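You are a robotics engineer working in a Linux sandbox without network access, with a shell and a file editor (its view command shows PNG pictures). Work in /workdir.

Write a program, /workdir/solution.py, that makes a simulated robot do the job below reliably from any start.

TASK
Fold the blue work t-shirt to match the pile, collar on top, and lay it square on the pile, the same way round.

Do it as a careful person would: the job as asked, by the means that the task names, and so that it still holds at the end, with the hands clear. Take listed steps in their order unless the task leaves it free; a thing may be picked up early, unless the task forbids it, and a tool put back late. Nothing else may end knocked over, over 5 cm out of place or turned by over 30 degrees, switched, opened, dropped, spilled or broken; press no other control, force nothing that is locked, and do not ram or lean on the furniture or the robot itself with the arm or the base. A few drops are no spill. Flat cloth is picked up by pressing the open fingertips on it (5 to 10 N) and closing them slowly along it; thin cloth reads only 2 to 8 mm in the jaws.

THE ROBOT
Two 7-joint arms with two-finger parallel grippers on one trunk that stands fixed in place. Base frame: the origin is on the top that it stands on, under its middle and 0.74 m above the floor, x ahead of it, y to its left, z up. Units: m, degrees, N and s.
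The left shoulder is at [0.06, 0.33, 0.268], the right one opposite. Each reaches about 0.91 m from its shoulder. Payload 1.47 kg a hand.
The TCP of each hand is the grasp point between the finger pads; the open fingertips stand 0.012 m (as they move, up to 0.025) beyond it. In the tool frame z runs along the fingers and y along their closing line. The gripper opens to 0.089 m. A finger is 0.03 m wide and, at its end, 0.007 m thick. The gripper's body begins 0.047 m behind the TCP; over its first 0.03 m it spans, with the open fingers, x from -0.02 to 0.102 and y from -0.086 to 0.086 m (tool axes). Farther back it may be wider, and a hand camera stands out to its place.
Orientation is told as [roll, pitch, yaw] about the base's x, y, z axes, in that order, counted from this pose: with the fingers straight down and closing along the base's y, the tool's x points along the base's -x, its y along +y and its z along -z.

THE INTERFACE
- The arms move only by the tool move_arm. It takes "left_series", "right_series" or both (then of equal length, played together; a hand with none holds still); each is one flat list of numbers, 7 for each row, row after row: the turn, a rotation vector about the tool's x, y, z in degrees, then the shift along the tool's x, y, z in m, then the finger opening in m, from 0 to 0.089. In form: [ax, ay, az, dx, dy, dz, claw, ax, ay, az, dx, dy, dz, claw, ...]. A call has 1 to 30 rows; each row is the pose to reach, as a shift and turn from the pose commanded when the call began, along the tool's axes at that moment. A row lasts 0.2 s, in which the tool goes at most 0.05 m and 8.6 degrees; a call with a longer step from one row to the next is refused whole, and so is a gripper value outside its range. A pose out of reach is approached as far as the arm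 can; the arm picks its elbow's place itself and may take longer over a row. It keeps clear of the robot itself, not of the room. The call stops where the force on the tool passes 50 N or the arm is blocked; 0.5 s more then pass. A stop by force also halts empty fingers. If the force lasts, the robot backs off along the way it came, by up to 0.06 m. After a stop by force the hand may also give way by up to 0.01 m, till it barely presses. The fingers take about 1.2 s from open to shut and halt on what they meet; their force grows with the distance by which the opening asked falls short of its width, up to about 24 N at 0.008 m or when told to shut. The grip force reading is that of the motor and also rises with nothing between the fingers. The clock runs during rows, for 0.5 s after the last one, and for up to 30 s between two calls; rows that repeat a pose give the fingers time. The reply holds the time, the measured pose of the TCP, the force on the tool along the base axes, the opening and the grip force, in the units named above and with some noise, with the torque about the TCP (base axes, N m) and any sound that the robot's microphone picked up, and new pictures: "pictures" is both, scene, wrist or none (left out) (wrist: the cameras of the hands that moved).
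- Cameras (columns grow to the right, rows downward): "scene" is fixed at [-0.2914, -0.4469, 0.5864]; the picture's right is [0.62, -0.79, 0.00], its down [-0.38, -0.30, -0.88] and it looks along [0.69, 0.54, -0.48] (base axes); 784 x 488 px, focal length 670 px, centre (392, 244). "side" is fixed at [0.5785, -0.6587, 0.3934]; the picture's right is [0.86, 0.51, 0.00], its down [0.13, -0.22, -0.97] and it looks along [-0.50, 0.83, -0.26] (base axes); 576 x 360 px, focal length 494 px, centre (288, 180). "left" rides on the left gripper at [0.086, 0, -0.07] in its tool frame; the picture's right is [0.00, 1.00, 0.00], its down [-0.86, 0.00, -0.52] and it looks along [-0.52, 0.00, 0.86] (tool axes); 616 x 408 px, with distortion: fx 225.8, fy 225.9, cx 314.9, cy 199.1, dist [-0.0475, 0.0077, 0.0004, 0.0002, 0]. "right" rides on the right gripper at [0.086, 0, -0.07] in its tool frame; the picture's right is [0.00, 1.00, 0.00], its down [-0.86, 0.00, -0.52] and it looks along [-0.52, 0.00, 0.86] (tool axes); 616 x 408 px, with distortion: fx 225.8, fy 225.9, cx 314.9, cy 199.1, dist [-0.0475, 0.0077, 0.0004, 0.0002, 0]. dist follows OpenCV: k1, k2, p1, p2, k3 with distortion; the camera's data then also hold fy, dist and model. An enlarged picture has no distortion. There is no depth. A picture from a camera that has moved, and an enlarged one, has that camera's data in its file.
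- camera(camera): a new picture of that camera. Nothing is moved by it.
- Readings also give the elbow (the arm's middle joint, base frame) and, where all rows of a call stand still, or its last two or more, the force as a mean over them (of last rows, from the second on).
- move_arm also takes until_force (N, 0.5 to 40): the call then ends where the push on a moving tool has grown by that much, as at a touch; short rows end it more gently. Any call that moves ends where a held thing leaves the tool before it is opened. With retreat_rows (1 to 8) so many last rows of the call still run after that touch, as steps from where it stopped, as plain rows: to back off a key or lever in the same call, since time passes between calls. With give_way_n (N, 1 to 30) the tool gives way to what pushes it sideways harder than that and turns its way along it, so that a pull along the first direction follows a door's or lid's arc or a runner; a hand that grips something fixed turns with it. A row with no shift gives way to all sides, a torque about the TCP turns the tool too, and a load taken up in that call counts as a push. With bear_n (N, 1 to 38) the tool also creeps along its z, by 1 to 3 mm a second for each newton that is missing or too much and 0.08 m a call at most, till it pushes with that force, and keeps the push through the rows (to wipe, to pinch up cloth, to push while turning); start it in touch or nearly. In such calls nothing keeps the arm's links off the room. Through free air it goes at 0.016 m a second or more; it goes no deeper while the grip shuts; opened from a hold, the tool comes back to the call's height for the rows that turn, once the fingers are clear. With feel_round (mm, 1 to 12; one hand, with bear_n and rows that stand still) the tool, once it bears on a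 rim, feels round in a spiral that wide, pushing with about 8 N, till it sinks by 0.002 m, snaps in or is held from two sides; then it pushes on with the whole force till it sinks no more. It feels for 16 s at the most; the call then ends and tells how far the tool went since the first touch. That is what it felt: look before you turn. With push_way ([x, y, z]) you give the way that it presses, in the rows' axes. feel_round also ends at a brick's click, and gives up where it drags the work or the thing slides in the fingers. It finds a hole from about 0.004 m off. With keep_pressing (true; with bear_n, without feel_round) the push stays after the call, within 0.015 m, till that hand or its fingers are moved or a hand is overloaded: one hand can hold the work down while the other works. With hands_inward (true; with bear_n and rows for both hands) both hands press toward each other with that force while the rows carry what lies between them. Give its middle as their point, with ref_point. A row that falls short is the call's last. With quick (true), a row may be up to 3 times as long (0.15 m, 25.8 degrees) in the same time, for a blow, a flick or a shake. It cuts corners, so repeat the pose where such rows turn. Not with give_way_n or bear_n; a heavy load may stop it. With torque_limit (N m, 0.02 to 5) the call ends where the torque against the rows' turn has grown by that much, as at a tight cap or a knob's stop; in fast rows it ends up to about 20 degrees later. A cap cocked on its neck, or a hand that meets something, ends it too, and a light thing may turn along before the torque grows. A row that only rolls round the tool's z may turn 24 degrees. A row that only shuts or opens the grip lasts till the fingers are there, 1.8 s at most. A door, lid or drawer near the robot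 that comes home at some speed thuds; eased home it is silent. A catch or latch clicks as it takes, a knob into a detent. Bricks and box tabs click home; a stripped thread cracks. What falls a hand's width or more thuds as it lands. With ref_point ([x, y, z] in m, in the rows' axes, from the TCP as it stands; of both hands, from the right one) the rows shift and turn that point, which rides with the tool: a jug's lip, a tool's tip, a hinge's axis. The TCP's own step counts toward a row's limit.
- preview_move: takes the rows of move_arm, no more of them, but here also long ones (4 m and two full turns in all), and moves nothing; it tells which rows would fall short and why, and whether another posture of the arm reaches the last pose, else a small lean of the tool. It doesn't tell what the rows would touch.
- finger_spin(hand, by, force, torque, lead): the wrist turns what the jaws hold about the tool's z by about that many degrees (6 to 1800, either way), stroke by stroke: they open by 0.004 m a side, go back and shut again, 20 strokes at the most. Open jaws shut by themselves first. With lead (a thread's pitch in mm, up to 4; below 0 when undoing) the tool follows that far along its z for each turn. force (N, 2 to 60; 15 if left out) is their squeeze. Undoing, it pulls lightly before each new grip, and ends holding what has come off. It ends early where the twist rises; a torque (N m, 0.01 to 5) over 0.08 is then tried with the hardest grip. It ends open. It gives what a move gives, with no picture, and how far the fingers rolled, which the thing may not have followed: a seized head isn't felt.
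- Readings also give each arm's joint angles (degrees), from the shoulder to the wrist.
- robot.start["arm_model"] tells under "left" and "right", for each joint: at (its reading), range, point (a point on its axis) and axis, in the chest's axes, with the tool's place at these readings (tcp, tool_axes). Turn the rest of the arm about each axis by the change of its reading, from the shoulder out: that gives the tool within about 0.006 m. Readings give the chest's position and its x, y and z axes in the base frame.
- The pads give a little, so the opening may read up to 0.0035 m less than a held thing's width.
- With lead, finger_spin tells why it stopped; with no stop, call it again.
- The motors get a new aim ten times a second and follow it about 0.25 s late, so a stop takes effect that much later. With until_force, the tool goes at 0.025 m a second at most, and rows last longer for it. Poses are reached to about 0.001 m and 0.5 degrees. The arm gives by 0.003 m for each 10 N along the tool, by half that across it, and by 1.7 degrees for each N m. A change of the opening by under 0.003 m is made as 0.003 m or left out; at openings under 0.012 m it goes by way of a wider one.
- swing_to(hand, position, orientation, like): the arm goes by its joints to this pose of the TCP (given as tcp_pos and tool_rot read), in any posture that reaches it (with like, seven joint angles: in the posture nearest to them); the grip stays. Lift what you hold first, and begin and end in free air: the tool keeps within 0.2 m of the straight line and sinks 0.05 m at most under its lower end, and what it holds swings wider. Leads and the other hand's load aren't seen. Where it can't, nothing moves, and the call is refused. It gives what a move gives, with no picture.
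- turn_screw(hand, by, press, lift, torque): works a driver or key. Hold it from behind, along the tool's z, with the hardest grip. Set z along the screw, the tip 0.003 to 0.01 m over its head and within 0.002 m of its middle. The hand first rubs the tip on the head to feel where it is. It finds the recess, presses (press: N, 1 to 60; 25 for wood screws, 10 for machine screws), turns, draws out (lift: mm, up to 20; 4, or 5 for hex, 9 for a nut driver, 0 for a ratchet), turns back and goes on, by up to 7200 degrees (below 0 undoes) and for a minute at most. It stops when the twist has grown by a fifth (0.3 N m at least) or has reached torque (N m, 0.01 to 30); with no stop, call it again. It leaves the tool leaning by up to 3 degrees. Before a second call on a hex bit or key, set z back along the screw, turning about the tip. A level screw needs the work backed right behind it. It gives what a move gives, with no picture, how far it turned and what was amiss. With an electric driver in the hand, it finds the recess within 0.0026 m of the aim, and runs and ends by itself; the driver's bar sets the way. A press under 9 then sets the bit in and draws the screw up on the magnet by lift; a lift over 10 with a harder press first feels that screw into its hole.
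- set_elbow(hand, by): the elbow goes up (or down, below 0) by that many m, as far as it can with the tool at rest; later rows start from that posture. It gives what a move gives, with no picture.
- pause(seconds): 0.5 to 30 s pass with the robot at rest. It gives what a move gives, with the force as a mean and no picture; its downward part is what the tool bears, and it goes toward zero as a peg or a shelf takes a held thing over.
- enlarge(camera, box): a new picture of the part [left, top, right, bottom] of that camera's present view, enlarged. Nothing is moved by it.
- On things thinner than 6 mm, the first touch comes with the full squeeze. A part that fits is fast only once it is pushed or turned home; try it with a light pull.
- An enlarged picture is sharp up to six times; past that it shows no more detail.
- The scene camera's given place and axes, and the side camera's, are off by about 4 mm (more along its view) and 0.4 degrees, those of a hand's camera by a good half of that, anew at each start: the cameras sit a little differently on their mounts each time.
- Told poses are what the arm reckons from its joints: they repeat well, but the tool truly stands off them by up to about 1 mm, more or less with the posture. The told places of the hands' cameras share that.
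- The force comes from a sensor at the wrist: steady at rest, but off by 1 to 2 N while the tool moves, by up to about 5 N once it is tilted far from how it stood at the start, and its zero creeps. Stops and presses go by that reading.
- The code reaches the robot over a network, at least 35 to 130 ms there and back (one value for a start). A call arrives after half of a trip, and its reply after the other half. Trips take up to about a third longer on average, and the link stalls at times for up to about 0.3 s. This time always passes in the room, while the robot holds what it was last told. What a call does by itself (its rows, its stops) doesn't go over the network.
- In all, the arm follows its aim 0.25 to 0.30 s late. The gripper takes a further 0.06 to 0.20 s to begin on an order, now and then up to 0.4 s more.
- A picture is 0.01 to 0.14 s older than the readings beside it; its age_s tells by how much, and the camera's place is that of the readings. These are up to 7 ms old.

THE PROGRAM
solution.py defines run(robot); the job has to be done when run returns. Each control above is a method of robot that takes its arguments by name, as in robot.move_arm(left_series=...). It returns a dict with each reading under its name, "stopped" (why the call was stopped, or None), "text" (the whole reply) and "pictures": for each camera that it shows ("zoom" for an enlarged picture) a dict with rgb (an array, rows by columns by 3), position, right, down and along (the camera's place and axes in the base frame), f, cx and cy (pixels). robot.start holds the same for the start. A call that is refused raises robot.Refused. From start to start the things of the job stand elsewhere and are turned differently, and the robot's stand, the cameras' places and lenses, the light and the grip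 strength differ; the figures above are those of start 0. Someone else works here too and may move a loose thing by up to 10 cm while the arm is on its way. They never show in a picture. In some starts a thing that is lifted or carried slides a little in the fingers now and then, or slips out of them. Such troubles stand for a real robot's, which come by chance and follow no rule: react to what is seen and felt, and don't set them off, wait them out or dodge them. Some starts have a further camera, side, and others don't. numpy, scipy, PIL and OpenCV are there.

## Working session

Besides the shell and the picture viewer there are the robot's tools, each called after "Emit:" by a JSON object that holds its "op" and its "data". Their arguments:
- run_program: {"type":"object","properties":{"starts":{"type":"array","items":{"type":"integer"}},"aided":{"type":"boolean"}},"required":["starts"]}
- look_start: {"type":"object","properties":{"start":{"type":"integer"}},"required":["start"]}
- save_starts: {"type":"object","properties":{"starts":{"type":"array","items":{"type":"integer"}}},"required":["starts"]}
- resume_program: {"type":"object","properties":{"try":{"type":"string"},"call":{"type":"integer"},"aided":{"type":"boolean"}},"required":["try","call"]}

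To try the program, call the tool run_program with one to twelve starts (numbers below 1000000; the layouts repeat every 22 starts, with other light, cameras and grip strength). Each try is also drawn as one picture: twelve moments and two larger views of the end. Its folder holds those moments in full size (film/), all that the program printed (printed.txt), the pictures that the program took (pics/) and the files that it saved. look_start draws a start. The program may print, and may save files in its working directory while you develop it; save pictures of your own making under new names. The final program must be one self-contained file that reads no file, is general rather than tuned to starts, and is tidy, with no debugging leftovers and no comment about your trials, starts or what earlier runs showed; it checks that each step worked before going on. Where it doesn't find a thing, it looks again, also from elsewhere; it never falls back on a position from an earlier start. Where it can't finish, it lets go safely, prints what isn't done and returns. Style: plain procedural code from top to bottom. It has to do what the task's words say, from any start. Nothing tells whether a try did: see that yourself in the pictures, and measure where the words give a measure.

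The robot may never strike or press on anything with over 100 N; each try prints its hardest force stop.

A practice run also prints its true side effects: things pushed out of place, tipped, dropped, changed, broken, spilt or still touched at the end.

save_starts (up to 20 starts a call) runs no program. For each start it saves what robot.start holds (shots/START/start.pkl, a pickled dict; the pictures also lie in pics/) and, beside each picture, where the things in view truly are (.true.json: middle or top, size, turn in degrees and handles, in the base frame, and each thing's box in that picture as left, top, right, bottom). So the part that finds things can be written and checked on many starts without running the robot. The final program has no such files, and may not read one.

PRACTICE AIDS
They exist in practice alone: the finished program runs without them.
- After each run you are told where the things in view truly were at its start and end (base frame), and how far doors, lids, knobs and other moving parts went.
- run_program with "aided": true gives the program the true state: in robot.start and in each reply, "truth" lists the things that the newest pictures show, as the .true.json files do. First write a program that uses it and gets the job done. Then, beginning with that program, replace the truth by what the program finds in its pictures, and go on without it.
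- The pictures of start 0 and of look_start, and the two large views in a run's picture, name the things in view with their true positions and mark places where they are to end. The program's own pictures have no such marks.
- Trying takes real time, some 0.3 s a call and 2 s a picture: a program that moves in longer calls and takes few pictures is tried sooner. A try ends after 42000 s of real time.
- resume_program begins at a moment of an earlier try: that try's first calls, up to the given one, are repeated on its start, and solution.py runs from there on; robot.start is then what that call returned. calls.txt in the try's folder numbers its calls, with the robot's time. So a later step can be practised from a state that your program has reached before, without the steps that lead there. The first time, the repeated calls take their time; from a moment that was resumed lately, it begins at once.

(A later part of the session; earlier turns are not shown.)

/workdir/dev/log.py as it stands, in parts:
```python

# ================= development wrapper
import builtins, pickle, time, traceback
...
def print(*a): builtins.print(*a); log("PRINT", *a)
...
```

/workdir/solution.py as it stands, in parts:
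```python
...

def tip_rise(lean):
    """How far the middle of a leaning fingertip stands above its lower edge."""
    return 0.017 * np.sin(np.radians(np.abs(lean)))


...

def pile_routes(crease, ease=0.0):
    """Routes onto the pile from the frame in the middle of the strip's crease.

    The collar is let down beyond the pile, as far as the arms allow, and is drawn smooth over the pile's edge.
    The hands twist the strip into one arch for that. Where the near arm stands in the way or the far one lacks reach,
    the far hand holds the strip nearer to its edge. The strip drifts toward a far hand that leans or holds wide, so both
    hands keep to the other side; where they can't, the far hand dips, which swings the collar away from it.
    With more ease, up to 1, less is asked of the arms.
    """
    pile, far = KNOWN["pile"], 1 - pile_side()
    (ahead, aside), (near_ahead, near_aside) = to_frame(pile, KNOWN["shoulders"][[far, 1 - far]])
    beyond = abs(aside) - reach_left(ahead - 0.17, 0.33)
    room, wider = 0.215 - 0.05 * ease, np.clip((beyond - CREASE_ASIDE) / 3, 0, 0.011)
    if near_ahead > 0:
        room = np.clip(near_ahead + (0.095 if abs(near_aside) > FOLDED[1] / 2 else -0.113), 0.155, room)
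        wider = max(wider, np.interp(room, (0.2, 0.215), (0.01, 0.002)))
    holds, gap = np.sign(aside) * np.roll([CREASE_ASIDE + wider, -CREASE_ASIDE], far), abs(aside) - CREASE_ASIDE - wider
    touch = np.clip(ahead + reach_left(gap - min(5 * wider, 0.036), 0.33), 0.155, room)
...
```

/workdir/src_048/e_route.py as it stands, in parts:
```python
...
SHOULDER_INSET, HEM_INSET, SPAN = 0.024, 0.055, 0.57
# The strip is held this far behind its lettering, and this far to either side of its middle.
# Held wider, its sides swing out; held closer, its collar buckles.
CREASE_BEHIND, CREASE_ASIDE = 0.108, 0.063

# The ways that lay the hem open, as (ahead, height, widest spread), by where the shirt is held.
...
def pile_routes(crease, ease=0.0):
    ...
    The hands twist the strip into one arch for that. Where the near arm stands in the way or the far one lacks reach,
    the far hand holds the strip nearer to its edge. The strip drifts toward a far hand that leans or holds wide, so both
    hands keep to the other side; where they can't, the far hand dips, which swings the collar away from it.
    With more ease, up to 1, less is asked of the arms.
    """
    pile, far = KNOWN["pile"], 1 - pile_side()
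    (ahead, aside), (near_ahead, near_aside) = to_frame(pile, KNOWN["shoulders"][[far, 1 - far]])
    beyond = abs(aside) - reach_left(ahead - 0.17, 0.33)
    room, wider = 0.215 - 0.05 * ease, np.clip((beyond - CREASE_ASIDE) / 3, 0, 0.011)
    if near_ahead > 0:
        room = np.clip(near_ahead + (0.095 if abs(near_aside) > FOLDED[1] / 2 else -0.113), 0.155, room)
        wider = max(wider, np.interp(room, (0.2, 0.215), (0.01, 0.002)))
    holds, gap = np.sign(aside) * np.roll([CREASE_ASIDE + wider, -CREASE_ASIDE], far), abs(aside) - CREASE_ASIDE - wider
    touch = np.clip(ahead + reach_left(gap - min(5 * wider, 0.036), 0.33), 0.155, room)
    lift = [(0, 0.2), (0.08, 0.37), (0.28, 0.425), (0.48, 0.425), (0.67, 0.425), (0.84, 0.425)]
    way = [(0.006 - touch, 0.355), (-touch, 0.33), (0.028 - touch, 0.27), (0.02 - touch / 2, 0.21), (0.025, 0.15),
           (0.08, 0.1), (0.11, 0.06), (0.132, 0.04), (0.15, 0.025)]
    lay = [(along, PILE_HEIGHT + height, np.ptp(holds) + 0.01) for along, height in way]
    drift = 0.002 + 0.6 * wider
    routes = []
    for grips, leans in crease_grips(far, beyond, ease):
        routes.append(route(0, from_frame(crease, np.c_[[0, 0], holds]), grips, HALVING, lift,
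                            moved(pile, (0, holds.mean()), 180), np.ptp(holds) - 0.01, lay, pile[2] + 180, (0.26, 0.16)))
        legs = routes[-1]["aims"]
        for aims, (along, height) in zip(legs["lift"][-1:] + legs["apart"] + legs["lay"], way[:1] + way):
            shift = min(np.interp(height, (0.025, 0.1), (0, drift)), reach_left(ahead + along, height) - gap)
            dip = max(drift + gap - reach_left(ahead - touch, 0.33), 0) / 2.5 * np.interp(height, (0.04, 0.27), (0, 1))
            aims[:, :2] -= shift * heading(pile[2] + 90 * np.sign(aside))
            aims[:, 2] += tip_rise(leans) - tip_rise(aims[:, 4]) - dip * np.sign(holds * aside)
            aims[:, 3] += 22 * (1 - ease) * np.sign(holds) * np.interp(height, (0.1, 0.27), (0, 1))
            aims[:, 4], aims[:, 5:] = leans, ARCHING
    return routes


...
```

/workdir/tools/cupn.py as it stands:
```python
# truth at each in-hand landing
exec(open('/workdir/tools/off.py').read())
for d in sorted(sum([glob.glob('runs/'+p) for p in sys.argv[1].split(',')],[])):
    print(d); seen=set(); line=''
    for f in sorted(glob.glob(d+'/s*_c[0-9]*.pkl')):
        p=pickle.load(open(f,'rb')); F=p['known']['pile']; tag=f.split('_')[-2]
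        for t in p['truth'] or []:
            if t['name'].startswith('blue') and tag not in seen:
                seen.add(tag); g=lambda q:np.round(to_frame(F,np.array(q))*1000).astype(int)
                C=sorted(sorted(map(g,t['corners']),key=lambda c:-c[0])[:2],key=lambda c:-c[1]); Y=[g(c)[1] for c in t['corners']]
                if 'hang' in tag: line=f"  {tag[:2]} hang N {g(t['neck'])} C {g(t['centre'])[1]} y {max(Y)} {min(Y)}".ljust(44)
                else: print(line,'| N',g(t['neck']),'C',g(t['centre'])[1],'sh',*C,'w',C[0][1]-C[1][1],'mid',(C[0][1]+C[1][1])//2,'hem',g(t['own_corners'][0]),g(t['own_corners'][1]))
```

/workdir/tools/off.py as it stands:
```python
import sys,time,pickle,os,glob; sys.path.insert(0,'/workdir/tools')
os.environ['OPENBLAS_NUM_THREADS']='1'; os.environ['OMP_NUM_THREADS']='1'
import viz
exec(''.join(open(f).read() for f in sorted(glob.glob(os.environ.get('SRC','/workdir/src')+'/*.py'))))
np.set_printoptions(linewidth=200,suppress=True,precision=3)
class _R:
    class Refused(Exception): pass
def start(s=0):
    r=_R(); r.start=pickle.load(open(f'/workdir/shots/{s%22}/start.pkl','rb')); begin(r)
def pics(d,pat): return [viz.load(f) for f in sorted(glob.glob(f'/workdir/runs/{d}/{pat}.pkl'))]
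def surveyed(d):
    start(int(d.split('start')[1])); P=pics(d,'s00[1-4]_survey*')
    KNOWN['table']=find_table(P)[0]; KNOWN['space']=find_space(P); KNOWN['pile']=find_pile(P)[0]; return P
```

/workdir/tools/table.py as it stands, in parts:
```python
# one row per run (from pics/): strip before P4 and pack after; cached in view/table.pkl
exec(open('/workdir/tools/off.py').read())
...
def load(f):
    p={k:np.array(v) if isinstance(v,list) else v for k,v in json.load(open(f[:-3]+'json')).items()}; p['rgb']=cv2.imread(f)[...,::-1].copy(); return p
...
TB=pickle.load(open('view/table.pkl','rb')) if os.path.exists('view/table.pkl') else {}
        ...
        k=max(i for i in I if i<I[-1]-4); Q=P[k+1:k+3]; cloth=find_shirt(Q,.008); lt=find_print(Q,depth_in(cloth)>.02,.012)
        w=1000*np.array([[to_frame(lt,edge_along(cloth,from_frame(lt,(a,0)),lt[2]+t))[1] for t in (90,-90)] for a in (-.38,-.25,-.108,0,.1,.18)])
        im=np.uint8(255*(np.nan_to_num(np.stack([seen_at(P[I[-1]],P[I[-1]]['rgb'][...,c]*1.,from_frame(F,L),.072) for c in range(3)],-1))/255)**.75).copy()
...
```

View /workdir/view/a.jpg

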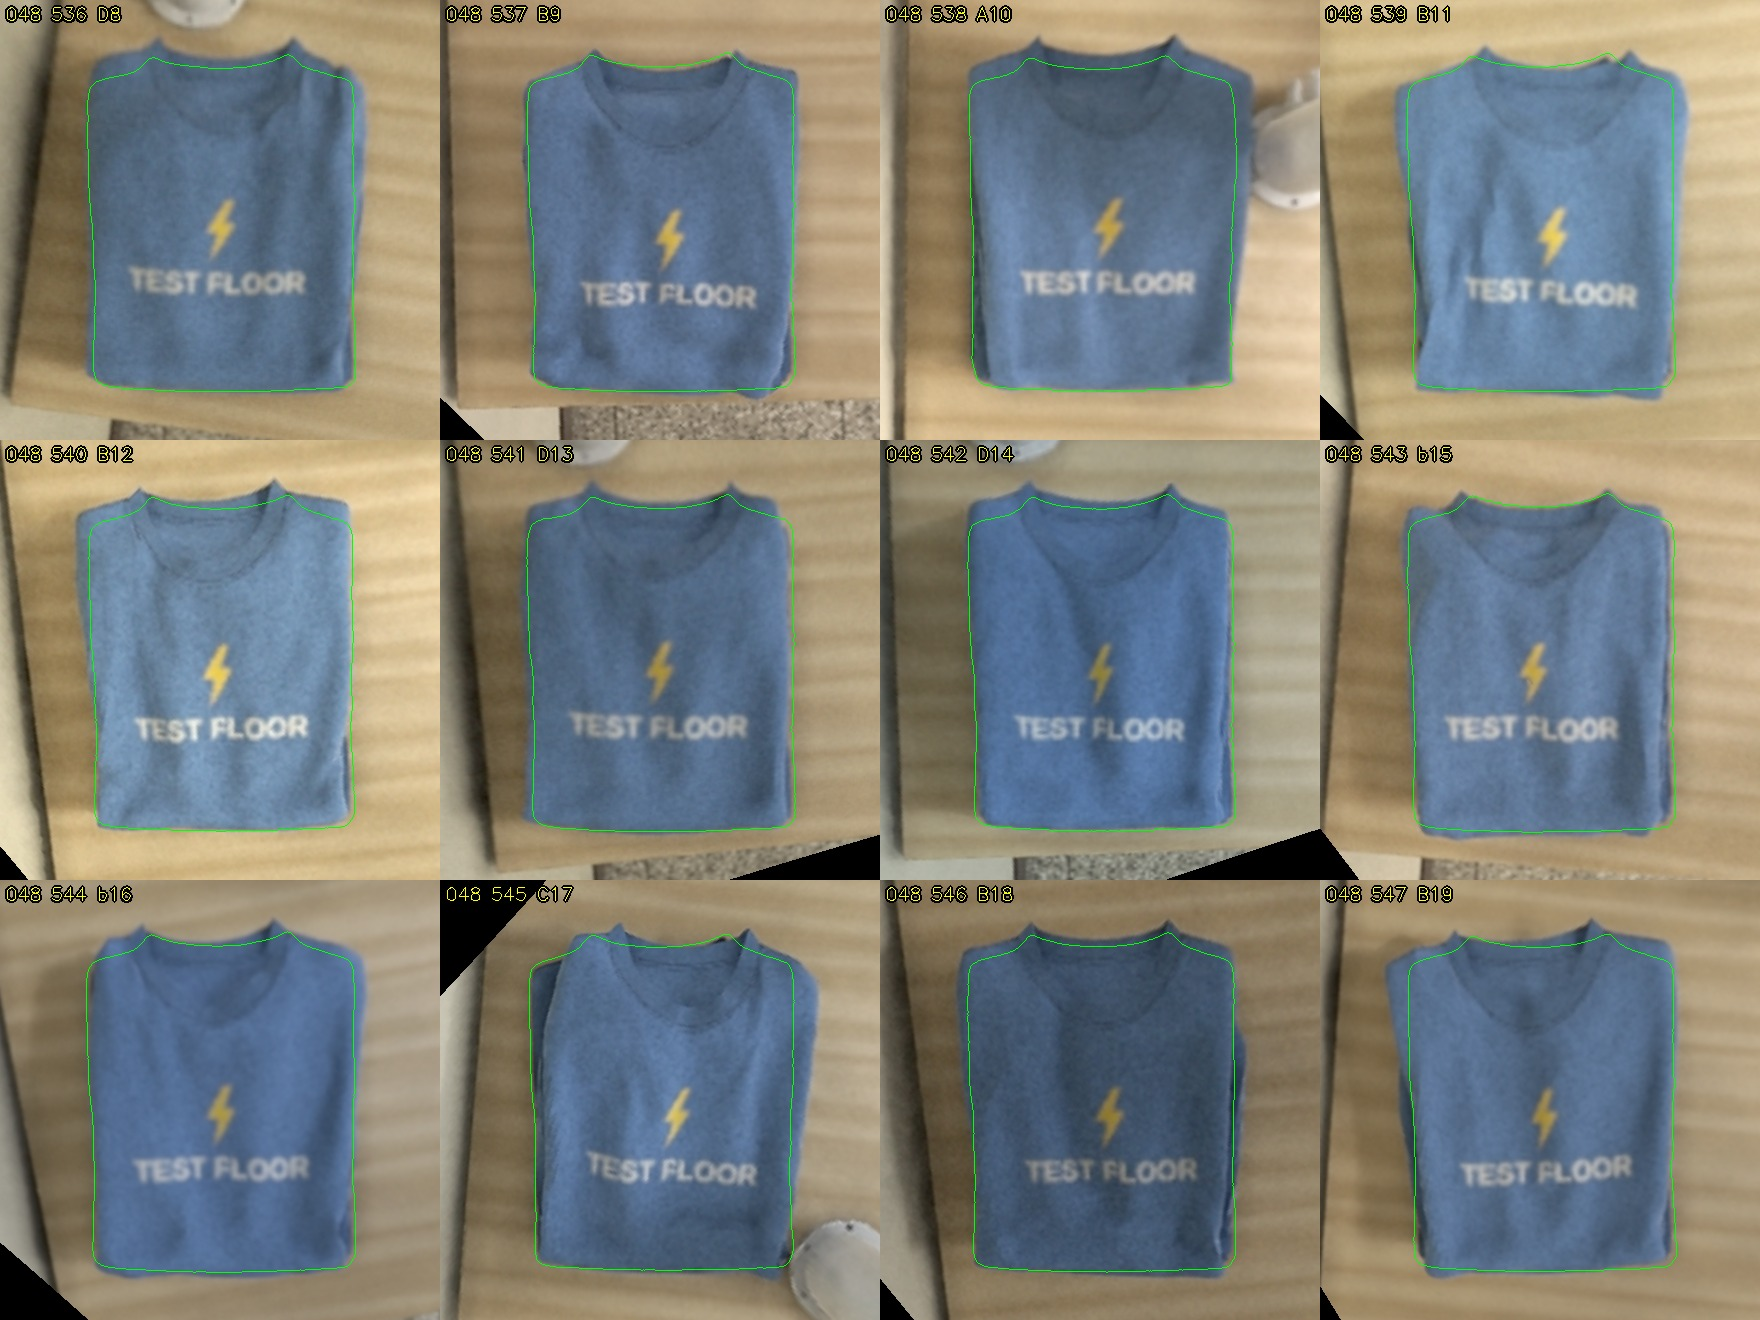

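```bash
cd /workdir; python3 tools/cupn.py '032*' | sed 's/hang N.*| N/N/; s/ hem.*//' | cut -c1-90; grep -h "CUP [0-9]" runs/032_start115/log.txt | cut -c1-170
```

```text
runs/032_start115
  c0 N [185  22] C 1 sh [139 150] [ 180 -114] w 264 mid 18
  c1 N [183  20] C 2 sh [149 151] [ 178 -118] w 269 mid 16
  c2 N [196   4] C -1 sh [174 150] [ 203 -113] w 263 mid 18
  c3 N [195  10] C 0 sh [163 145] [ 201 -109] w 254 mid 18
  c4 N [194  14] C -1 sh [156 146] [ 190 -122] w 268 mid 12
  c5 N [203   0] C -20 sh [200  50] [ 200 -114] w 164 mid -32
  c6 N [181  16] C -2 sh [137 137] [ 176 -122] w 259 mid 7
  c7 N [176  36] C 2 sh [121 142] [ 182 -103] w 245 mid 19
  c8 N [195   2] C -9 sh [171 135] [ 190 -135] w 270 mid 0
runs/032_start134
  c0 N [199   2] C 1 sh [197 118] [ 201 -116] w 234 mid 1
  c1 N [200   4] C 2 sh [203 125] [ 205 -112] w 237 mid 6
  c2 N [194  -5] C 4 sh [204 129] [ 204 -121] w 250 mid 4
  c3 N [192  -8] C 0 sh [199 122] [ 201 -120] w 242 mid 1
  c4 N [195  -2] C 1 sh [196 128] [ 200 -117] w 245 mid 5
  c5 N [191 -11] C -4 sh [209 102] [ 201 -113] w 215 mid -6
  c7 N [187  28] C 4 sh [188 134] [ 195 -103] w 237 mid 15
  c8 N [193  -5] C -1 sh [201 131] [ 204 -119] w 250 mid 6
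runs/032_start62
  c0 N [190  11] C 5 sh [198 126] [ 204 -109] w 235 mid 8
  c1 N [178  15] C 1 sh [210  94] [ 190 -110] w 204 mid -8
  c2 N [196  15] C 0 sh [203 110] [ 203 -120] w 230 mid -5
  c3 N [186  14] C -1 sh [208  96] [ 210 -103] w 199 mid -4
  c4 N [194  14] C 5 sh [198 133] [ 205 -109] w 242 mid 12
  c5 N [165  13] C -3 sh [201 102] [201 -93] w 195 mid 4
  c6 N [189  31] C 17 sh [181 145] [202 -95] w 240 mid 25
  c7 N [172  19] C 9 sh [190 127] [201 -84] w 211 mid 21
  c8 N [194   9] C 1 sh [190 134] [ 208 -111] w 245 mid 11
runs/032_start89
  c0 N [196   3] C -1 sh [193 119] [ 188 -118] w 237 mid 0
  c1 N [206   3] C -6 sh [198  88] [ 194 -113] w 201 mid -13
  c2 N [205   6] C -6 sh [196  83] [ 206 -106] w 189 mid -12
  c3 N [208  -7] C -10 sh [198  86] [ 197 -123] w 209 mid -19
  c4 N [197  -3] C -2 sh [188 127] [ 196 -126] w 253 mid 0
  c5 N [211   0] C -12 sh [202  71] [ 195 -114] w 185 mid -22
  c6 N [195  16] C 11 sh [168 148] [ 191 -107] w 255 mid 20
  c7 N [201  21] C 1 sh [168 137] [ 189 -110] w 247 mid 13
  c8 N [202   0] C -5 sh [193 123] [ 189 -133] w 256 mid -5
runs/032_start91
  c1 N [198   9] C 17 sh [182 160] [215 -93] w 253 mid 33
  c2 N [195  10] C 15 sh [194 164] [ 205 -124] w 288 mid 20
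  c3 N [198   6] C 10 sh [196 156] [ 202 -128] w 284 mid 14
runs/032_start94
  c0 N [182  10] C -8 sh [206 100] [ 200 -133] w 233 mid -17
  c1 N [163  -4] C -9 sh [206  87] [ 190 -126] w 213 mid -20
  c2 N [212  10] C -7 sh [200 121] [ 192 -148] w 269 mid -14
  c3 N [202  -3] C -9 sh [205 101] [ 189 -133] w 234 mid -16
  c4 N [206   2] C -7 sh [207 101] [ 189 -143] w 244 mid -21
  c5 N [201 -22] C -11 sh [205  97] [ 169 -146] w 243 mid -25
  c7 N [201 -16] C -2 sh [195 104] [ 184 -119] w 223 mid -8
  c8 N [202   9] C -8 sh [197 123] [ 176 -160] w 283 mid -19
[104 310]  CUP 0 {'cup': -22} cost 21 clash 0.0 short 0.000 twist [-21, -22] touch [0.15 0.15] out [-19.  -3.] [84. 44.]
[112 322]  CUP 1 {} cost 20 clash 0.0 short 0.000 twist [1, -10] touch [0.15  0.148] out [-18.  -4.] [85. 44.]
[120 334]  CUP 2 {'far': 1} cost 18 clash 0.0 short 0.000 twist [2, -14] touch [0.16  0.158] out [-18.  -2.] [88. 45.]
[128 346]  CUP 3 {'swing': 1} cost 29 clash 0.0 short 0.000 twist [1, -9] touch [0.15  0.149] out [-18.  -4.] [85. 43.]
[136 356]  CUP 4 {'cup': -22, 'swing': 1} cost 24 clash 0.0 short 0.000 twist [-21, -23] touch [0.15 0.15] out [-18.  -1.] [82. 42.]
[144 367]  CUP 5 {'cup': -22, 'lean': 20} cost 86 clash 0.0 short 0.000 twist [-21, -23] touch [0.15 0.15] out [-13.  21.] [78. 46.]
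[152 379]  CUP 6 {'cup': -22, 'lean': -20} cost 32 clash 0.0 short 0.000 twist [-21, -23] touch [0.148 0.15 ] out [-16. -17.] [75. 41.]
[160 391]  CUP 7 {'cup': -22, 'dip': 0.015} cost 21 clash 0.0 short 0.000 twist [-21, -23] touch [0.15 0.15] out [-19.  -2.] [76. 41.]
[168 402]  CUP 8 {'cup': -22, 'far': 1} cost 19 clash 0.0 short 0.000 twist [-21, -25] touch [0.16  0.159] out [-18.   1.] [80. 42.]
```

```bash
cd /workdir && python3 tools/table.py '038*,039*' > /dev/null 2>&1; cat > tools/holds.py <<'EOF'
# holds, touch, shift and dip of each run (from its own solution.py) against the pack's edges
import sys,pickle,glob,os,numpy as np
os.chdir('/workdir'); TB=pickle.load(open('view/table.pkl','rb')); NS={}; R=[]
class Rb: Refused=Exception
for d,r in sorted(TB.items()):
    k=d[5:8]
    if k not in NS: NS[k]={}; exec(open(d+'/solution.py').read().split('# ================= development')[0],NS[k])
    n=NS[k]; rb=Rb(); rb.start=pickle.load(open(f'shots/{r["s"]%22}/start.pkl','rb')); n['begin'](rb); n['KNOWN']['pile']=r['F']; near=n['pile_side'](); o=[near,1-near]
    a=n['pile_routes'](r['F'])[0]['aims']; h=n['to_frame'](r['F'],a['down'][-1][o])[:,1]*1000; t=n['to_frame'](r['F'],a['lay'][0][o])*1000
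    L=a['lay'][0][o]; dz=1000*np.subtract(*(L[:,2]-n['tip_rise'](L[:,4]))); p=r['pack']
    R.append((r['kind'],r['s']%22,k,r['s'],np.median(np.ptp(r['strip'][1:5],axis=1)),h[0],-h[1],t[0,0],t[:,1].mean()-h.mean(),dz,p[0],-p[1],r['ridge']))
pickle.dump(R,open('view/holds.pkl','wb'))
for x in sorted(R):
    if x[0] in sys.argv[1]: print('%s%-2d %s/%-3d strip %.0f holds %.0f %.0f touch %.0f shift %3.0f dip %2.0f | near %.0f far %.0f'%x[:-1],'w %.0f ridge %.0f'%(x[10]+x[11],x[12]))
EOF
python3 tools/holds.py BbC
```

```text
B1  045/507 strip 259 holds 63 73 touch 215 shift   8 dip  0 | near 159 far 156 w 315 ridge 20
B1  047/529 strip 250 holds 63 65 touch 215 shift   3 dip  0 | near 151 far 150 w 300 ridge 32
B5  038/137 strip 258 holds 63 85 touch 165 shift -20 dip 21 | near 134 far 148 w 282 ridge 30
B5  039/159 strip 259 holds 57 85 touch 163 shift -20 dip 32 | near 146 far 157 w 303 ridge 37
B5  040/181 strip 254 holds 63 85 touch 165 shift -22 dip 25 | near 155 far 161 w 316 ridge 28
B5  041/247 strip 266 holds 63 74 touch 173 shift -36 dip 30 | near 133 far 155 w 288 ridge 84
B5  043/401 strip 256 holds 63 74 touch 176 shift -36 dip 36 | near 139 far 158 w 297 ridge 45
B5  045/511 strip 248 holds 63 73 touch 181 shift -36 dip 35 | near 134 far 153 w 286 ridge 32
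B5  047/533 strip 248 holds 63 74 touch 170 shift -36 dip 36 | near 141 far 155 w 296 ridge 31
B9  038/141 strip 266 holds 63 63 touch 215 shift   0 dip  0 | near 147 far 148 w 296 ridge 32
B9  043/405 strip 259 holds 63 63 touch 215 shift   2 dip  0 | near 147 far 145 w 293 ridge 49
B9  046/515 strip 248 holds 63 73 touch 215 shift   8 dip  0 | near 144 far 139 w 283 ridge 41
B9  048/537 strip 251 holds 63 65 touch 215 shift   3 dip  0 | near 142 far 145 w 288 ridge 32
B11 038/143 strip 262 holds 63 63 touch 215 shift  -0 dip  0 | near 133 far 145 w 278 ridge 25
B11 043/407 strip 252 holds 63 63 touch 215 shift   2 dip  0 | near 161 far 142 w 303 ridge 42
B11 046/517 strip 246 holds 63 73 touch 215 shift   8 dip  0 | near 162 far 136 w 298 ridge 45
B11 048/539 strip 245 holds 63 65 touch 215 shift   3 dip  0 | near 152 far 156 w 307 ridge 64
B12 039/166 strip 251 holds 63 63 touch 215 shift   0 dip  0 | near 153 far 141 w 294 ridge 38
B12 043/408 strip 257 holds 63 63 touch 215 shift   2 dip  0 | near 144 far 148 w 293 ridge 48
B12 046/518 strip 242 holds 63 73 touch 215 shift   8 dip  0 | near 147 far 144 w 292 ridge 28
B12 048/540 strip 252 holds 63 65 touch 215 shift   3 dip  0 | near 151 far 137 w 288 ridge 39
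B18 045/502 strip 234 holds 63 73 touch 215 shift   6 dip  1 | near 140 far 158 w 298 ridge 31
B18 047/524 strip 262 holds 63 65 touch 215 shift  -6 dip  7 | near 140 far 162 w 302 ridge 32
B18 048/546 strip 244 holds 63 65 touch 215 shift  -4 dip  5 | near 151 far 143 w 294 ridge 44
B19 039/173 strip 267 holds 63 64 touch 193 shift   0 dip  1 | near 161 far 145 w 306 ridge 38
B19 040/195 strip 264 holds 63 63 touch 209 shift   0 dip  2 | near 147 far 133 w 280 ridge 32
B19 045/503 strip 266 holds 63 73 touch 215 shift  -4 dip 10 | near 165 far 165 w 330 ridge 36
B19 047/525 strip 228 holds 63 65 touch 215 shift  -3 dip  5 | near 148 far 136 w 284 ridge 67
B19 048/547 strip 244 holds 63 65 touch 215 shift -10 dip 10 | near 162 far 143 w 305 ridge 36
B21 038/153 strip 257 holds 63 63 touch 215 shift   0 dip  0 | near 142 far 165 w 307 ridge 37
B21 039/175 strip 256 holds 63 63 touch 215 shift  -0 dip  0 | near 132 far 164 w 296 ridge 22
B21 040/197 strip 260 holds 63 63 touch 215 shift   3 dip  0 | near 139 far 153 w 292 ridge 31
B21 045/505 strip 245 holds 63 73 touch 215 shift   8 dip  0 | near 158 far 135 w 293 ridge 40
B21 047/527 strip 244 holds 63 65 touch 215 shift   3 dip  0 | near 152 far 143 w 295 ridge 45
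C2  038/156 strip 256 holds 63 64 touch 212 shift   0 dip  1 | near 152 far 136 w 288 ridge 36
C2  045/508 strip 258 holds 63 63 touch 215 shift   2 dip  0 | near 141 far 144 w 285 ridge 30
C2  047/530 strip 245 holds 63 63 touch 215 shift   2 dip  0 | near 137 far 137 w 274 ridge 69
C7  039/161 strip 257 holds 58 84 touch 197 shift  -0 dip 21 | near 136 far 159 w 295 ridge 44
C7  040/183 strip 264 holds 63 83 touch 215 shift -14 dip 20 | near 148 far 157 w 305 ridge 28
C7  041/249 strip 264 holds 63 67 touch 194 shift -18 dip 15 | near 138 far 147 w 285 ridge 27
C7  043/403 strip 251 holds 63 66 touch 189 shift -14 dip 14 | near 136 far 155 w 291 ridge 57
C7  046/513 strip 244 holds 63 68 touch 203 shift -26 dip 25 | near 136 far 143 w 279 ridge 35
C7  047/535 strip 243 holds 63 68 touch 200 shift -23 dip 22 | near 137 far 157 w 294 ridge 39
C17 038/149 strip 262 holds 63 85 touch 191 shift -17 dip 19 | near 147 far 173 w 320 ridge 102
C17 039/171 strip 262 holds 57 85 touch 191 shift -17 dip 30 | near 136 far 159 w 295 ridge 47
C17 039/193 strip 258 holds 58 85 touch 191 shift -17 dip 30 | near 138 far 158 w 296 ridge 27
C17 040/215 strip 264 holds 63 85 touch 202 shift -22 dip 25 | near 152 far 165 w 317 ridge 38
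C17 041/237 strip 251 holds 63 71 touch 204 shift -36 dip 29 | near 134 far 150 w 283 ridge 36
C17 045/501 strip 273 holds 63 72 touch 203 shift -36 dip 35 | near 154 far 145 w 299 ridge 108
C17 046/523 strip 245 holds 63 71 touch 204 shift -36 dip 34 | near 135 far 154 w 289 ridge 49
C17 048/545 strip 249 holds 63 72 touch 200 shift -36 dip 35 | near 134 far 166 w 300 ridge 56
b15 038/169 strip 248 holds 63 63 touch 215 shift   0 dip  0 | near 147 far 146 w 294 ridge 34
b15 043/411 strip 262 holds 63 63 touch 215 shift   2 dip  0 | near 153 far 141 w 294 ridge 41
b15 046/521 strip 242 holds 63 73 touch 215 shift   8 dip  0 | near 150 far 142 w 292 ridge 44
b15 048/543 strip 247 holds 63 65 touch 215 shift   3 dip  0 | near 145 far 136 w 281 ridge 54
b16 038/148 strip 266 holds 63 63 touch 215 shift   0 dip  0 | near 140 far 152 w 292 ridge 35
b16 040/170 strip 256 holds 63 63 touch 215 shift   2 dip  0 | near 154 far 135 w 289 ridge 41
b16 045/500 strip 248 holds 63 73 touch 215 shift   8 dip  0 | near 161 far 142 w 303 ridge 47
b16 046/522 strip 246 holds 63 73 touch 215 shift   8 dip  0 | near 139 far 140 w 279 ridge 30
b16 048/544 strip 249 holds 63 65 touch 215 shift   3 dip  0 | near 136 far 153 w 289 ridge 39
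```

```bash
cd /workdir && python3 - <<'EOF'
p='src/e_route.py'; t=open(p).read()
def sub(a,b):
    global t
    assert a in t, a; t=t.replace(a,b)
sub('''# The strip is held this far behind its lettering, and this far to either side of its middle.
# Held wider, its sides swing out; held closer, its collar buckles.
CREASE_BEHIND, CREASE_ASIDE = 0.108, 0.063
''','''# The strip is held this far behind its lettering.
CREASE_BEHIND = 0.108
# It is held this far to either side of its middle: with the arms free, with one arm cramped, and at the most.
# Held wider, its sides swing out; held closer, its collar buckles.
FREE_HOLD, CRAMPED_HOLD, WIDEST_HOLD = 0.056, 0.063, 0.074
''')
sub('''    room, wider = 0.215 - 0.05 * ease, np.clip((beyond - CREASE_ASIDE) / 3, 0, 0.011)
''','''    hold = np.interp(np.hypot(near_ahead, near_aside), (0.4, 0.5), (CRAMPED_HOLD, FREE_HOLD))
    room, wider = 0.215 - 0.05 * ease, np.clip((beyond - hold) / 3, 0, WIDEST_HOLD - hold)
''')
sub("(0.2, 0.215), (0.01, 0.002)","(0.2, 0.215), (0.007, 0.002)")
sub("np.roll([CREASE_ASIDE + wider, -CREASE_ASIDE], far), abs(aside) - CREASE_ASIDE - wider","np.roll([hold + wider, -hold], far), abs(aside) - hold - wider")
sub("0.33), 0) / 2.5 *","0.33), 0) / 2.2 *")
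open(p,'w').write(t)
EOF
grep -n CREASE_ASIDE src/*.py; cat tools/tilts.py; sed -n '/^def pile_routes/,/^def reach_left/p' src/e_route.py
```

```text
exec(open('tools/replan.py').read())
for s in sys.argv[1:]:
    p=replan(s.replace('/','_start'),'lay_on_pile')[0]; run=p['run']; near=pile_side(); tips=tips_of(run); aims=np.concatenate(list(p['aims'].values())); line=f"{int(s[4:])%22:2} {s} cost {p['cost']:.0f} clash {p['clash']:.1f}"
    for i in (near,1-near):
        _,_,tp,T=arm_chain(i,run[:,i]); o=heading(bearing(aims[:,i,:2]-aims[:,1-i,:2])); out=np.degrees(np.arctan2(-(T[:,:2,2]*o).sum(1),-T[:,2,2]))
        line+=' | %3d dl '%out[2]+' '.join('%3d'%x for x in (out[[11,12,13,14,15,18]]-out[2]).round())+' roll '+' '.join('%3d'%x for x in np.degrees(np.arcsin(T[[13,15],2,1])))+' err %d'%(1000*np.linalg.norm(held_point(tp,T)-aims[:,i,:3],axis=1)[10:19].max())
    print(line,flush=True)
    if 'allow_for_leans' in globals():
        a=np.array(p['aims']['lay']); allow_for_leans(p); g=lambda a:np.round(1000*to_frame(KNOWN['pile'],a)).astype(int)
        print('       post %+d'%(g(p['aims']['lay'])[0,0,1]-g(a)[0,0,1]),'touch',g(a)[0,0,0],'near',g(a)[:,near,1],'far',g(a)[:,1-near,1],'dz',np.round(1000*(a[:,near,2]-a[:,1-near,2])).astype(int),realinfo(run),flush=True)
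def pile_routes(crease, ease=0.0):
    """Routes onto the pile from the frame in the middle of the strip's crease.

    The collar is let down beyond the pile, as far as the arms allow, and is drawn smooth over the pile's edge.
    The hands twist the strip into one arch for that. Where the near arm stands in the way or the far one lacks reach,
    the far hand holds the strip nearer to its edge. The strip drifts toward a far hand that leans or holds wide, so both
    hands keep to the other side; where they can't, the far hand dips, which swings the collar away from it.
    With more ease, up to 1, less is asked of the arms.
    """
    pile, far = KNOWN["pile"], 1 - pile_side()
    (ahead, aside), (near_ahead, near_aside) = to_frame(pile, KNOWN["shoulders"][[far, 1 - far]])
    beyond = abs(aside) - reach_left(ahead - 0.17, 0.33)
    hold = np.interp(np.hypot(near_ahead, near_aside), (0.4, 0.5), (CRAMPED_HOLD, FREE_HOLD))
    room, wider = 0.215 - 0.05 * ease, np.clip((beyond - hold) / 3, 0, WIDEST_HOLD - hold)
    if near_ahead > 0:
        room = np.clip(near_ahead + (0.095 if abs(near_aside) > FOLDED[1] / 2 else -0.113), 0.155, room)
        wider = max(wider, np.interp(room, (0.2, 0.215), (0.007, 0.002)))
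    holds, gap = np.sign(aside) * np.roll([hold + wider, -hold], far), abs(aside) - hold - wider
    touch = np.clip(ahead + reach_left(gap - min(5 * wider, 0.036), 0.33), 0.155, room)
    lift = [(0, 0.2), (0.08, 0.37), (0.28, 0.425), (0.48, 0.425), (0.67, 0.425), (0.84, 0.425)]
    way = [(0.006 - touch, 0.355), (-touch, 0.33), (0.028 - touch, 0.27), (0.02 - touch / 2, 0.21), (0.025, 0.15),
           (0.08, 0.1), (0.11, 0.06), (0.132, 0.04), (0.15, 0.025)]
    lay = [(along, PILE_HEIGHT + height, np.ptp(holds) + 0.01) for along, height in way]
    drift = 0.002 + 0.6 * wider
    routes = []
    for grips, leans in crease_grips(far, beyond, ease):
        routes.append(route(0, from_frame(crease, np.c_[[0, 0], holds]), grips, HALVING, lift,
                            moved(pile, (0, holds.mean()), 180), np.ptp(holds) - 0.01, lay, pile[2] + 180, (0.26, 0.16)))
        legs = routes[-1]["aims"]
        for aims, (along, height) in zip(legs["lift"][-1:] + legs["apart"] + legs["lay"], way[:1] + way):
            shift = min(np.interp(height, (0.025, 0.1), (0, drift)), reach_left(ahead + along, height) - gap)
            dip = max(drift + gap - reach_left(ahead - touch, 0.33), 0) / 2.2 * np.interp(height, (0.04, 0.27), (0, 1))
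            aims[:, :2] -= shift * heading(pile[2] + 90 * np.sign(aside))
            aims[:, 2] += tip_rise(leans) - tip_rise(aims[:, 4]) - dip * np.sign(holds * aside)
            aims[:, 3] += 22 * (1 - ease) * np.sign(holds) * np.interp(height, (0.1, 0.27), (0, 1))
            aims[:, 4], aims[:, 5:] = leans, ARCHING
    return routes


def reach_left(across, height):
```

```bash
cd /workdir && R="040/181 040/195 040/197 040/170 041/247 039/166 038/141 038/169 041/237"; (SRC=/workdir/src_048 timeout 550 python3 tools/tilts.py $R > /tmp/old.txt 2>&1 &); timeout 550 python3 tools/tilts.py $R > /tmp/new.txt 2>&1; sleep 15; for f in old new; do echo $f; paste - - < /tmp/$f.txt | sed -E 's/ dl [-0-9 ]+roll [-0-9 ]+err/ err/g; s/(near|far|dz) \[ *(-?[0-9]+)[^]]*\]/\1 \2/g; s/[ \t]+/ /g'; done
```

```text
old
 5 040/181 cost 45 clash 0.0 | 7 err 0 | 45 err 0 post -12 touch 170 near 32 far -115 dz 24 dq 3 hard 0.0 0.114 0.218 body 0.090 arms 0.016
19 040/195 cost 27 clash 0.0 | 10 err 0 | 39 err 1 post -6 touch 215 near 66 far -72 dz -8 dq 2 hard 0.0 0.073 0.231 body 0.013 arms 0.018
21 040/197 cost 28 clash 0.0 | 8 err 0 | 46 err 0 post -12 touch 215 near 71 far -67 dz -12 dq 9 hard 0.0 0.095 0.058 body 0.026 arms 0.016
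16 040/170 cost 20 clash 0.0 | 10 err 0 | 44 err 0 post +0 touch 215 near 71 far -67 dz -11 dq 8 hard 0.0 0.090 0.125 body 0.030 arms 0.015
 5 041/247 cost 17 clash 0.0 | 10 err 0 | 45 err 0 post -5 touch 173 near 32 far -115 dz 24 dq 1 hard 0.0 0.056 0.225 body 0.100 arms 0.017
12 039/166 cost 20 clash 0.0 | 10 err 0 | 45 err 0 post +0 touch 215 near 71 far -67 dz -12 dq 2 hard 0.0 0.052 0.225 body 0.102 arms 0.028
 9 038/141 cost 16 clash 0.0 | 10 err 1 | 44 err 0 post -1 touch 215 near 71 far -67 dz -12 dq 4 hard 0.0 0.079 0.204 body 0.047 arms 0.022
15 038/169 cost 9 clash 0.0 | 10 err 0 | 44 err 0 post -2 touch 215 near 71 far -67 dz -12 dq 1 hard 0.0 0.075 0.229 body 0.025 arms 0.016
new
 5 040/181 cost 35 clash 0.0 | 8 err 0 | 45 err 1 post +0 touch 170 near 25 far -115 dz 32 dq 10 hard 0.0 0.077 0.064 body 0.027 arms 0.017
19 040/195 cost 22 clash 0.0 | 10 err 0 | 41 err 0 post -6 touch 215 near 52 far -72 dz -1 dq 1 hard 0.0 0.081 0.228 body 0.016 arms 0.018
21 040/197 cost 31 clash 0.0 | 9 err 0 | 50 err 0 post +0 touch 215 near 65 far -61 dz -12 dq 5 hard 0.0 0.101 0.219 body 0.114 arms 0.010
16 040/170 cost 26 clash 0.0 | 9 err 0 | 48 err 0 post +0 touch 215 near 66 far -62 dz -11 dq 6 hard 0.0 0.092 0.273 body 0.097 arms 0.009
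 5 041/247 cost 17 clash 0.0 | 10 err 0 | 45 err 0 post -5 touch 172 near 25 far -114 dz 32 dq 1 hard 0.0 0.059 0.225 body 0.101 arms 0.017
12 039/166 cost 21 clash 0.0 | 10 err 0 | 45 err 0 post +0 touch 215 near 62 far -62 dz -10 dq 2 hard 0.0 0.058 0.222 body 0.109 arms 0.018
 9 038/141 cost 15 clash 0.0 | 10 err 1 | 44 err 0 post -1 touch 215 near 64 far -60 dz -12 dq 4 hard 0.0 0.094 0.213 body 0.051 arms 0.018
15 038/169 cost 10 clash 0.0 | 10 err 0 | 44 err 0 post -2 touch 215 near 65 far -60 dz -12 dq 1 hard 0.0 0.081 0.231 body 0.025 arms 0.021
17 041/237 cost 34 clash 0.0 | 10 err 0 | 44 err 1 post -6 touch 204 near 32 far -112 dz 27 dq 2 hard 0.0 0.036 0.284 body 0.027 arms 0.020
```

```bash
cd /workdir && sed -i 's/WIDEST_HOLD = 0.056, /WIDEST_HOLD = 0.057, /' src/e_route.py && bash tools/build.sh final; python3 -c "import solution; print(solution.FREE_HOLD)"; rm -rf __pycache__ src_049; cp -r src src_049; cp solution.py src_049/solution.txt
```

```text
1196 /tmp/main.py
0.057
```

Emit:
{"op": "run_program", "data": {"starts": [548,549,550,551,552,553,554,555,556,557,558,559]}}

```text
start 548: the program ran to its end; ended at 314 s after 98 calls; force stops 0; side effects: none; picture: runs/049_start548/film.png
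truly, at the start (base frame, m): blue work t-shirt middle [0.35, 0.254, 0.019], its own corners (two of the hem, then the upper outer ends) [[0.436, 0.036, 0.002], [0.262, 0.463, 0.002], [0.183, 0.512, 0.012], [0.463, -0.031, 0.015]], the middle of its top edge [0.255, 0.235, 0.01], 30% lying open; folded work t-shirt middle [0.355, -0.235, 0.049], turned 99.0 degrees; folded work t-shirt middle [0.346, -0.234, 0.029], turned 100.0 degrees; folded work t-shirt middle [0.341, -0.244, 0.009], turned 98.0 degrees
truly, at the end (base frame, m): blue work t-shirt middle [0.372, -0.238, 0.073], its own corners (two of the hem, then the upper outer ends) [[0.24, -0.316, 0.063], [0.22, -0.204, 0.062], [0.305, -0.296, 0.087], [0.299, -0.28, 0.074]], the middle of its top edge [0.193, -0.273, 0.061], 27% lying open

start 549: the program ran to its end; ended at 323 s after 103 calls; force stops 0; side effects: none; picture: runs/049_start549/film.png
truly, at the start (base frame, m): blue work t-shirt middle [0.296, 0.019, 0.019], its own corners (two of the hem, then the upper outer ends) [[0.477, -0.129, 0.002], [0.116, 0.16, 0.002], [0.027, 0.151, 0.016], [0.534, -0.164, 0.017]], the middle of its top edge [0.222, -0.03, 0.035], 29% lying open; folded work t-shirt middle [0.54, -0.445, 0.049], turned 123.0 degrees
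truly, at the end (base frame, m): blue work t-shirt middle [0.548, -0.437, 0.073], its own corners (two of the hem, then the upper outer ends) [[0.492, -0.63, 0.07], [0.382, -0.464, 0.064], [0.464, -0.473, 0.064], [0.475, -0.471, 0.078]], the middle of its top edge [0.398, -0.539, 0.061], 28% lying open

start 550: the program ran to its end; ended at 399 s after 113 calls; force stops 0; side effects: none; picture: runs/049_start550/film.png
truly, at the start (base frame, m): blue work t-shirt middle [0.246, -0.046, 0.019], its own corners (two of the hem, then the upper outer ends) [[0.33, -0.265, 0.002], [0.164, 0.165, 0.001], [0.09, 0.211, 0.021], [0.361, -0.33, 0.013]], the middle of its top edge [0.156, -0.067, 0.015], 30% lying open; folded work t-shirt middle [0.187, -0.591, 0.049], turned 88.0 degrees
truly, at the end (base frame, m): blue work t-shirt middle [0.197, -0.596, 0.072], its own corners (two of the hem, then the upper outer ends) [[0.058, -0.657, 0.071], [0.076, -0.527, 0.073], [0.107, -0.566, 0.069], [0.107, -0.596, 0.083]], the middle of its top edge [0.015, -0.594, 0.061], 29% lying open

start 551: the program ran to its end; ended at 335 s after 103 calls; force stops 0; side effects: none; picture: runs/049_start551/film.png
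truly, at the start (base frame, m): blue work t-shirt middle [0.218, 0.029, 0.022], its own corners (two of the hem, then the upper outer ends) [[0.403, -0.118, 0.002], [0.044, 0.171, 0.002], [-0.056, 0.157, 0.02], [0.461, -0.167, 0.009]], the middle of its top edge [0.208, 0.021, 0.047], 28% lying open; folded work t-shirt middle [0.596, -0.427, 0.049], turned 127.0 degrees; folded work t-shirt middle [0.58, -0.424, 0.029], turned 129.0 degrees; folded work t-shirt middle [0.58, -0.432, 0.009], turned 126.0 degrees
truly, at the end (base frame, m): blue work t-shirt middle [0.604, -0.416, 0.074], its own corners (two of the hem, then the upper outer ends) [[0.531, -0.574, 0.068], [0.442, -0.444, 0.068], [0.524, -0.468, 0.076], [0.556, -0.485, 0.072]], the middle of its top edge [0.452, -0.522, 0.061], 29% lying open

start 552: the program ran to its end; ended at 335 s after 103 calls; force stops 0; side effects: none; picture: runs/049_start552/film.png
truly, at the start (base frame, m): blue work t-shirt middle [0.234, -0.008, 0.019], its own corners (two of the hem, then the upper outer ends) [[0.213, 0.228, 0.002], [0.253, -0.237, 0.002], [0.309, -0.301, 0.017], [0.197, 0.288, 0.016]], the middle of its top edge [0.345, -0.014, 0.011], 30% lying open
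truly, at the end (base frame, m): blue work t-shirt middle [0.208, 0.568, 0.075], its own corners (two of the hem, then the upper outer ends) [[0.348, 0.668, 0.065], [0.355, 0.479, 0.062], [0.298, 0.563, 0.069], [0.287, 0.534, 0.087]], the middle of its top edge [0.384, 0.552, 0.061], 27% lying open

start 553: the program ran to its end; ended at 329 s after 98 calls; force stops 0; side effects: none; picture: runs/049_start553/film.png
truly, at the start (base frame, m): blue work t-shirt middle [0.293, 0.327, 0.019], its own corners (two of the hem, then the upper outer ends) [[0.279, 0.091, 0.002], [0.301, 0.55, 0.002], [0.243, 0.627, 0.018], [0.28, 0.023, 0.012]], the middle of its top edge [0.209, 0.361, 0.034], 30% lying open; folded work t-shirt middle [0.362, -0.247, 0.049], turned 95.0 degrees; folded work t-shirt middle [0.353, -0.249, 0.029], turned 96.0 degrees; folded work t-shirt middle [0.348, -0.253, 0.009], turned 93.0 degrees
truly, at the end (base frame, m): blue work t-shirt middle [0.374, -0.242, 0.074], its own corners (two of the hem, then the upper outer ends) [[0.254, -0.357, 0.075], [0.243, -0.222, 0.068], [0.288, -0.261, 0.063], [0.274, -0.214, 0.081]], the middle of its top edge [0.194, -0.251, 0.061], 28% lying open

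start 554: the program ran to its end; ended at 310 s after 98 calls; force stops 0; side effects: none; picture: runs/049_start554/film.png
truly, at the start (base frame, m): blue work t-shirt middle [0.273, 0.305, 0.019], its own corners (two of the hem, then the upper outer ends) [[0.363, 0.087, 0.002], [0.182, 0.511, 0.002], [0.101, 0.564, 0.023], [0.399, 0.023, 0.018]], the middle of its top edge [0.236, 0.299, 0.039], 29% lying open; folded work t-shirt middle [0.37, -0.26, 0.049], turned 88.0 degrees; folded work t-shirt middle [0.36, -0.254, 0.029], turned 90.0 degrees; folded work t-shirt middle [0.354, -0.257, 0.009], turned 87.0 degrees
truly, at the end (base frame, m): blue work t-shirt middle [0.386, -0.262, 0.074], its own corners (two of the hem, then the upper outer ends) [[0.261, -0.307, 0.065], [0.26, -0.172, 0.07], [0.295, -0.298, 0.085], [0.295, -0.293, 0.068]], the middle of its top edge [0.198, -0.25, 0.061], 28% lying open

start 555: the program ran to its end; ended at 338 s after 103 calls; force stops 0; side effects: none; picture: runs/049_start555/film.png
truly, at the start (base frame, m): blue work t-shirt middle [0.28, 0.023, 0.019], its own corners (two of the hem, then the upper outer ends) [[0.471, -0.121, 0.002], [0.089, 0.144, 0.002], [0.005, 0.136, 0.01], [0.536, -0.15, 0.01]], the middle of its top edge [0.206, -0.06, 0.002], 31% lying open; folded work t-shirt middle [0.547, -0.457, 0.049], turned 142.0 degrees; folded work t-shirt middle [0.542, -0.464, 0.029], turned 143.0 degrees; folded work t-shirt middle [0.544, -0.473, 0.009], turned 141.0 degrees
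truly, at the end (base frame, m): blue work t-shirt middle [0.548, -0.437, 0.074], its own corners (two of the hem, then the upper outer ends) [[0.5, -0.569, 0.075], [0.4, -0.523, 0.064], [0.48, -0.495, 0.064], [0.467, -0.477, 0.086]], the middle of its top edge [0.436, -0.571, 0.061], 27% lying open

start 556: the program ran to its end; ended at 339 s after 103 calls; force stops 0; side effects: none; picture: runs/049_start556/film.png
truly, at the start (base frame, m): blue work t-shirt middle [0.207, -0.007, 0.019], its own corners (two of the hem, then the upper outer ends) [[0.198, -0.244, 0.002], [0.221, 0.219, 0.001], [0.162, 0.295, 0.017], [0.202, -0.311, 0.015]], the middle of its top edge [0.122, 0.013, 0.03], 30% lying open
truly, at the end (base frame, m): blue work t-shirt middle [0.2, -0.572, 0.075], its own corners (two of the hem, then the upper outer ends) [[0.039, -0.636, 0.066], [0.076, -0.475, 0.065], [0.096, -0.537, 0.074], [0.132, -0.541, 0.098]], the middle of its top edge [0.023, -0.569, 0.061], 27% lying open

start 557: the program ran to its end; ended at 344 s after 103 calls; force stops 0; side effects: none; picture: runs/049_start557/film.png
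truly, at the start (base frame, m): blue work t-shirt middle [0.222, 0.047, 0.019], its own corners (two of the hem, then the upper outer ends) [[0.221, 0.281, 0.002], [0.236, -0.182, 0.002], [0.296, -0.239, 0.013], [0.207, 0.347, 0.017]], the middle of its top edge [0.305, 0.033, 0.038], 30% lying open
truly, at the end (base frame, m): blue work t-shirt middle [0.214, 0.582, 0.075], its own corners (two of the hem, then the upper outer ends) [[0.338, 0.651, 0.064], [0.354, 0.516, 0.063], [0.315, 0.555, 0.064], [0.307, 0.561, 0.082]], the middle of its top edge [0.402, 0.603, 0.061], 28% lying open

start 558: the program ran to its end; ended at 330 s after 98 calls; force stops 0; side effects: none; picture: runs/049_start558/film.png
truly, at the start (base frame, m): blue work t-shirt middle [0.283, 0.324, 0.018], its own corners (two of the hem, then the upper outer ends) [[0.195, 0.105, 0.002], [0.36, 0.537, 0.002], [0.333, 0.622, 0.02], [0.182, 0.035, 0.015]], the middle of its top edge [0.196, 0.368, 0.018], 31% lying open; folded work t-shirt middle [0.351, -0.26, 0.049], turned 98.0 degrees; folded work t-shirt middle [0.342, -0.261, 0.029], turned 99.0 degrees
truly, at the end (base frame, m): blue work t-shirt middle [0.36, -0.254, 0.074], its own corners (two of the hem, then the upper outer ends) [[0.243, -0.354, 0.064], [0.234, -0.218, 0.061], [0.279, -0.259, 0.073], [0.28, -0.226, 0.085]], the middle of its top edge [0.173, -0.283, 0.061], 28% lying open

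start 559: the program ran to its end; ended at 335 s after 103 calls; force stops 0; side effects: none; picture: runs/049_start559/film.png
truly, at the start (base frame, m): blue work t-shirt middle [0.245, -0.028, 0.02], its own corners (two of the hem, then the upper outer ends) [[0.379, -0.221, 0.002], [0.113, 0.156, 0.002], [0.023, 0.175, 0.022], [0.424, -0.281, 0.011]], the middle of its top edge [0.22, -0.032, 0.048], 29% lying open; folded work t-shirt middle [0.641, -0.33, 0.049], turned 134.0 degrees
truly, at the end (base frame, m): blue work t-shirt middle [0.658, -0.318, 0.072], its own corners (two of the hem, then the upper outer ends) [[0.633, -0.497, 0.064], [0.496, -0.369, 0.062], [0.596, -0.382, 0.064], [0.584, -0.377, 0.088]], the middle of its top edge [0.519, -0.429, 0.061], 29% lying open
```

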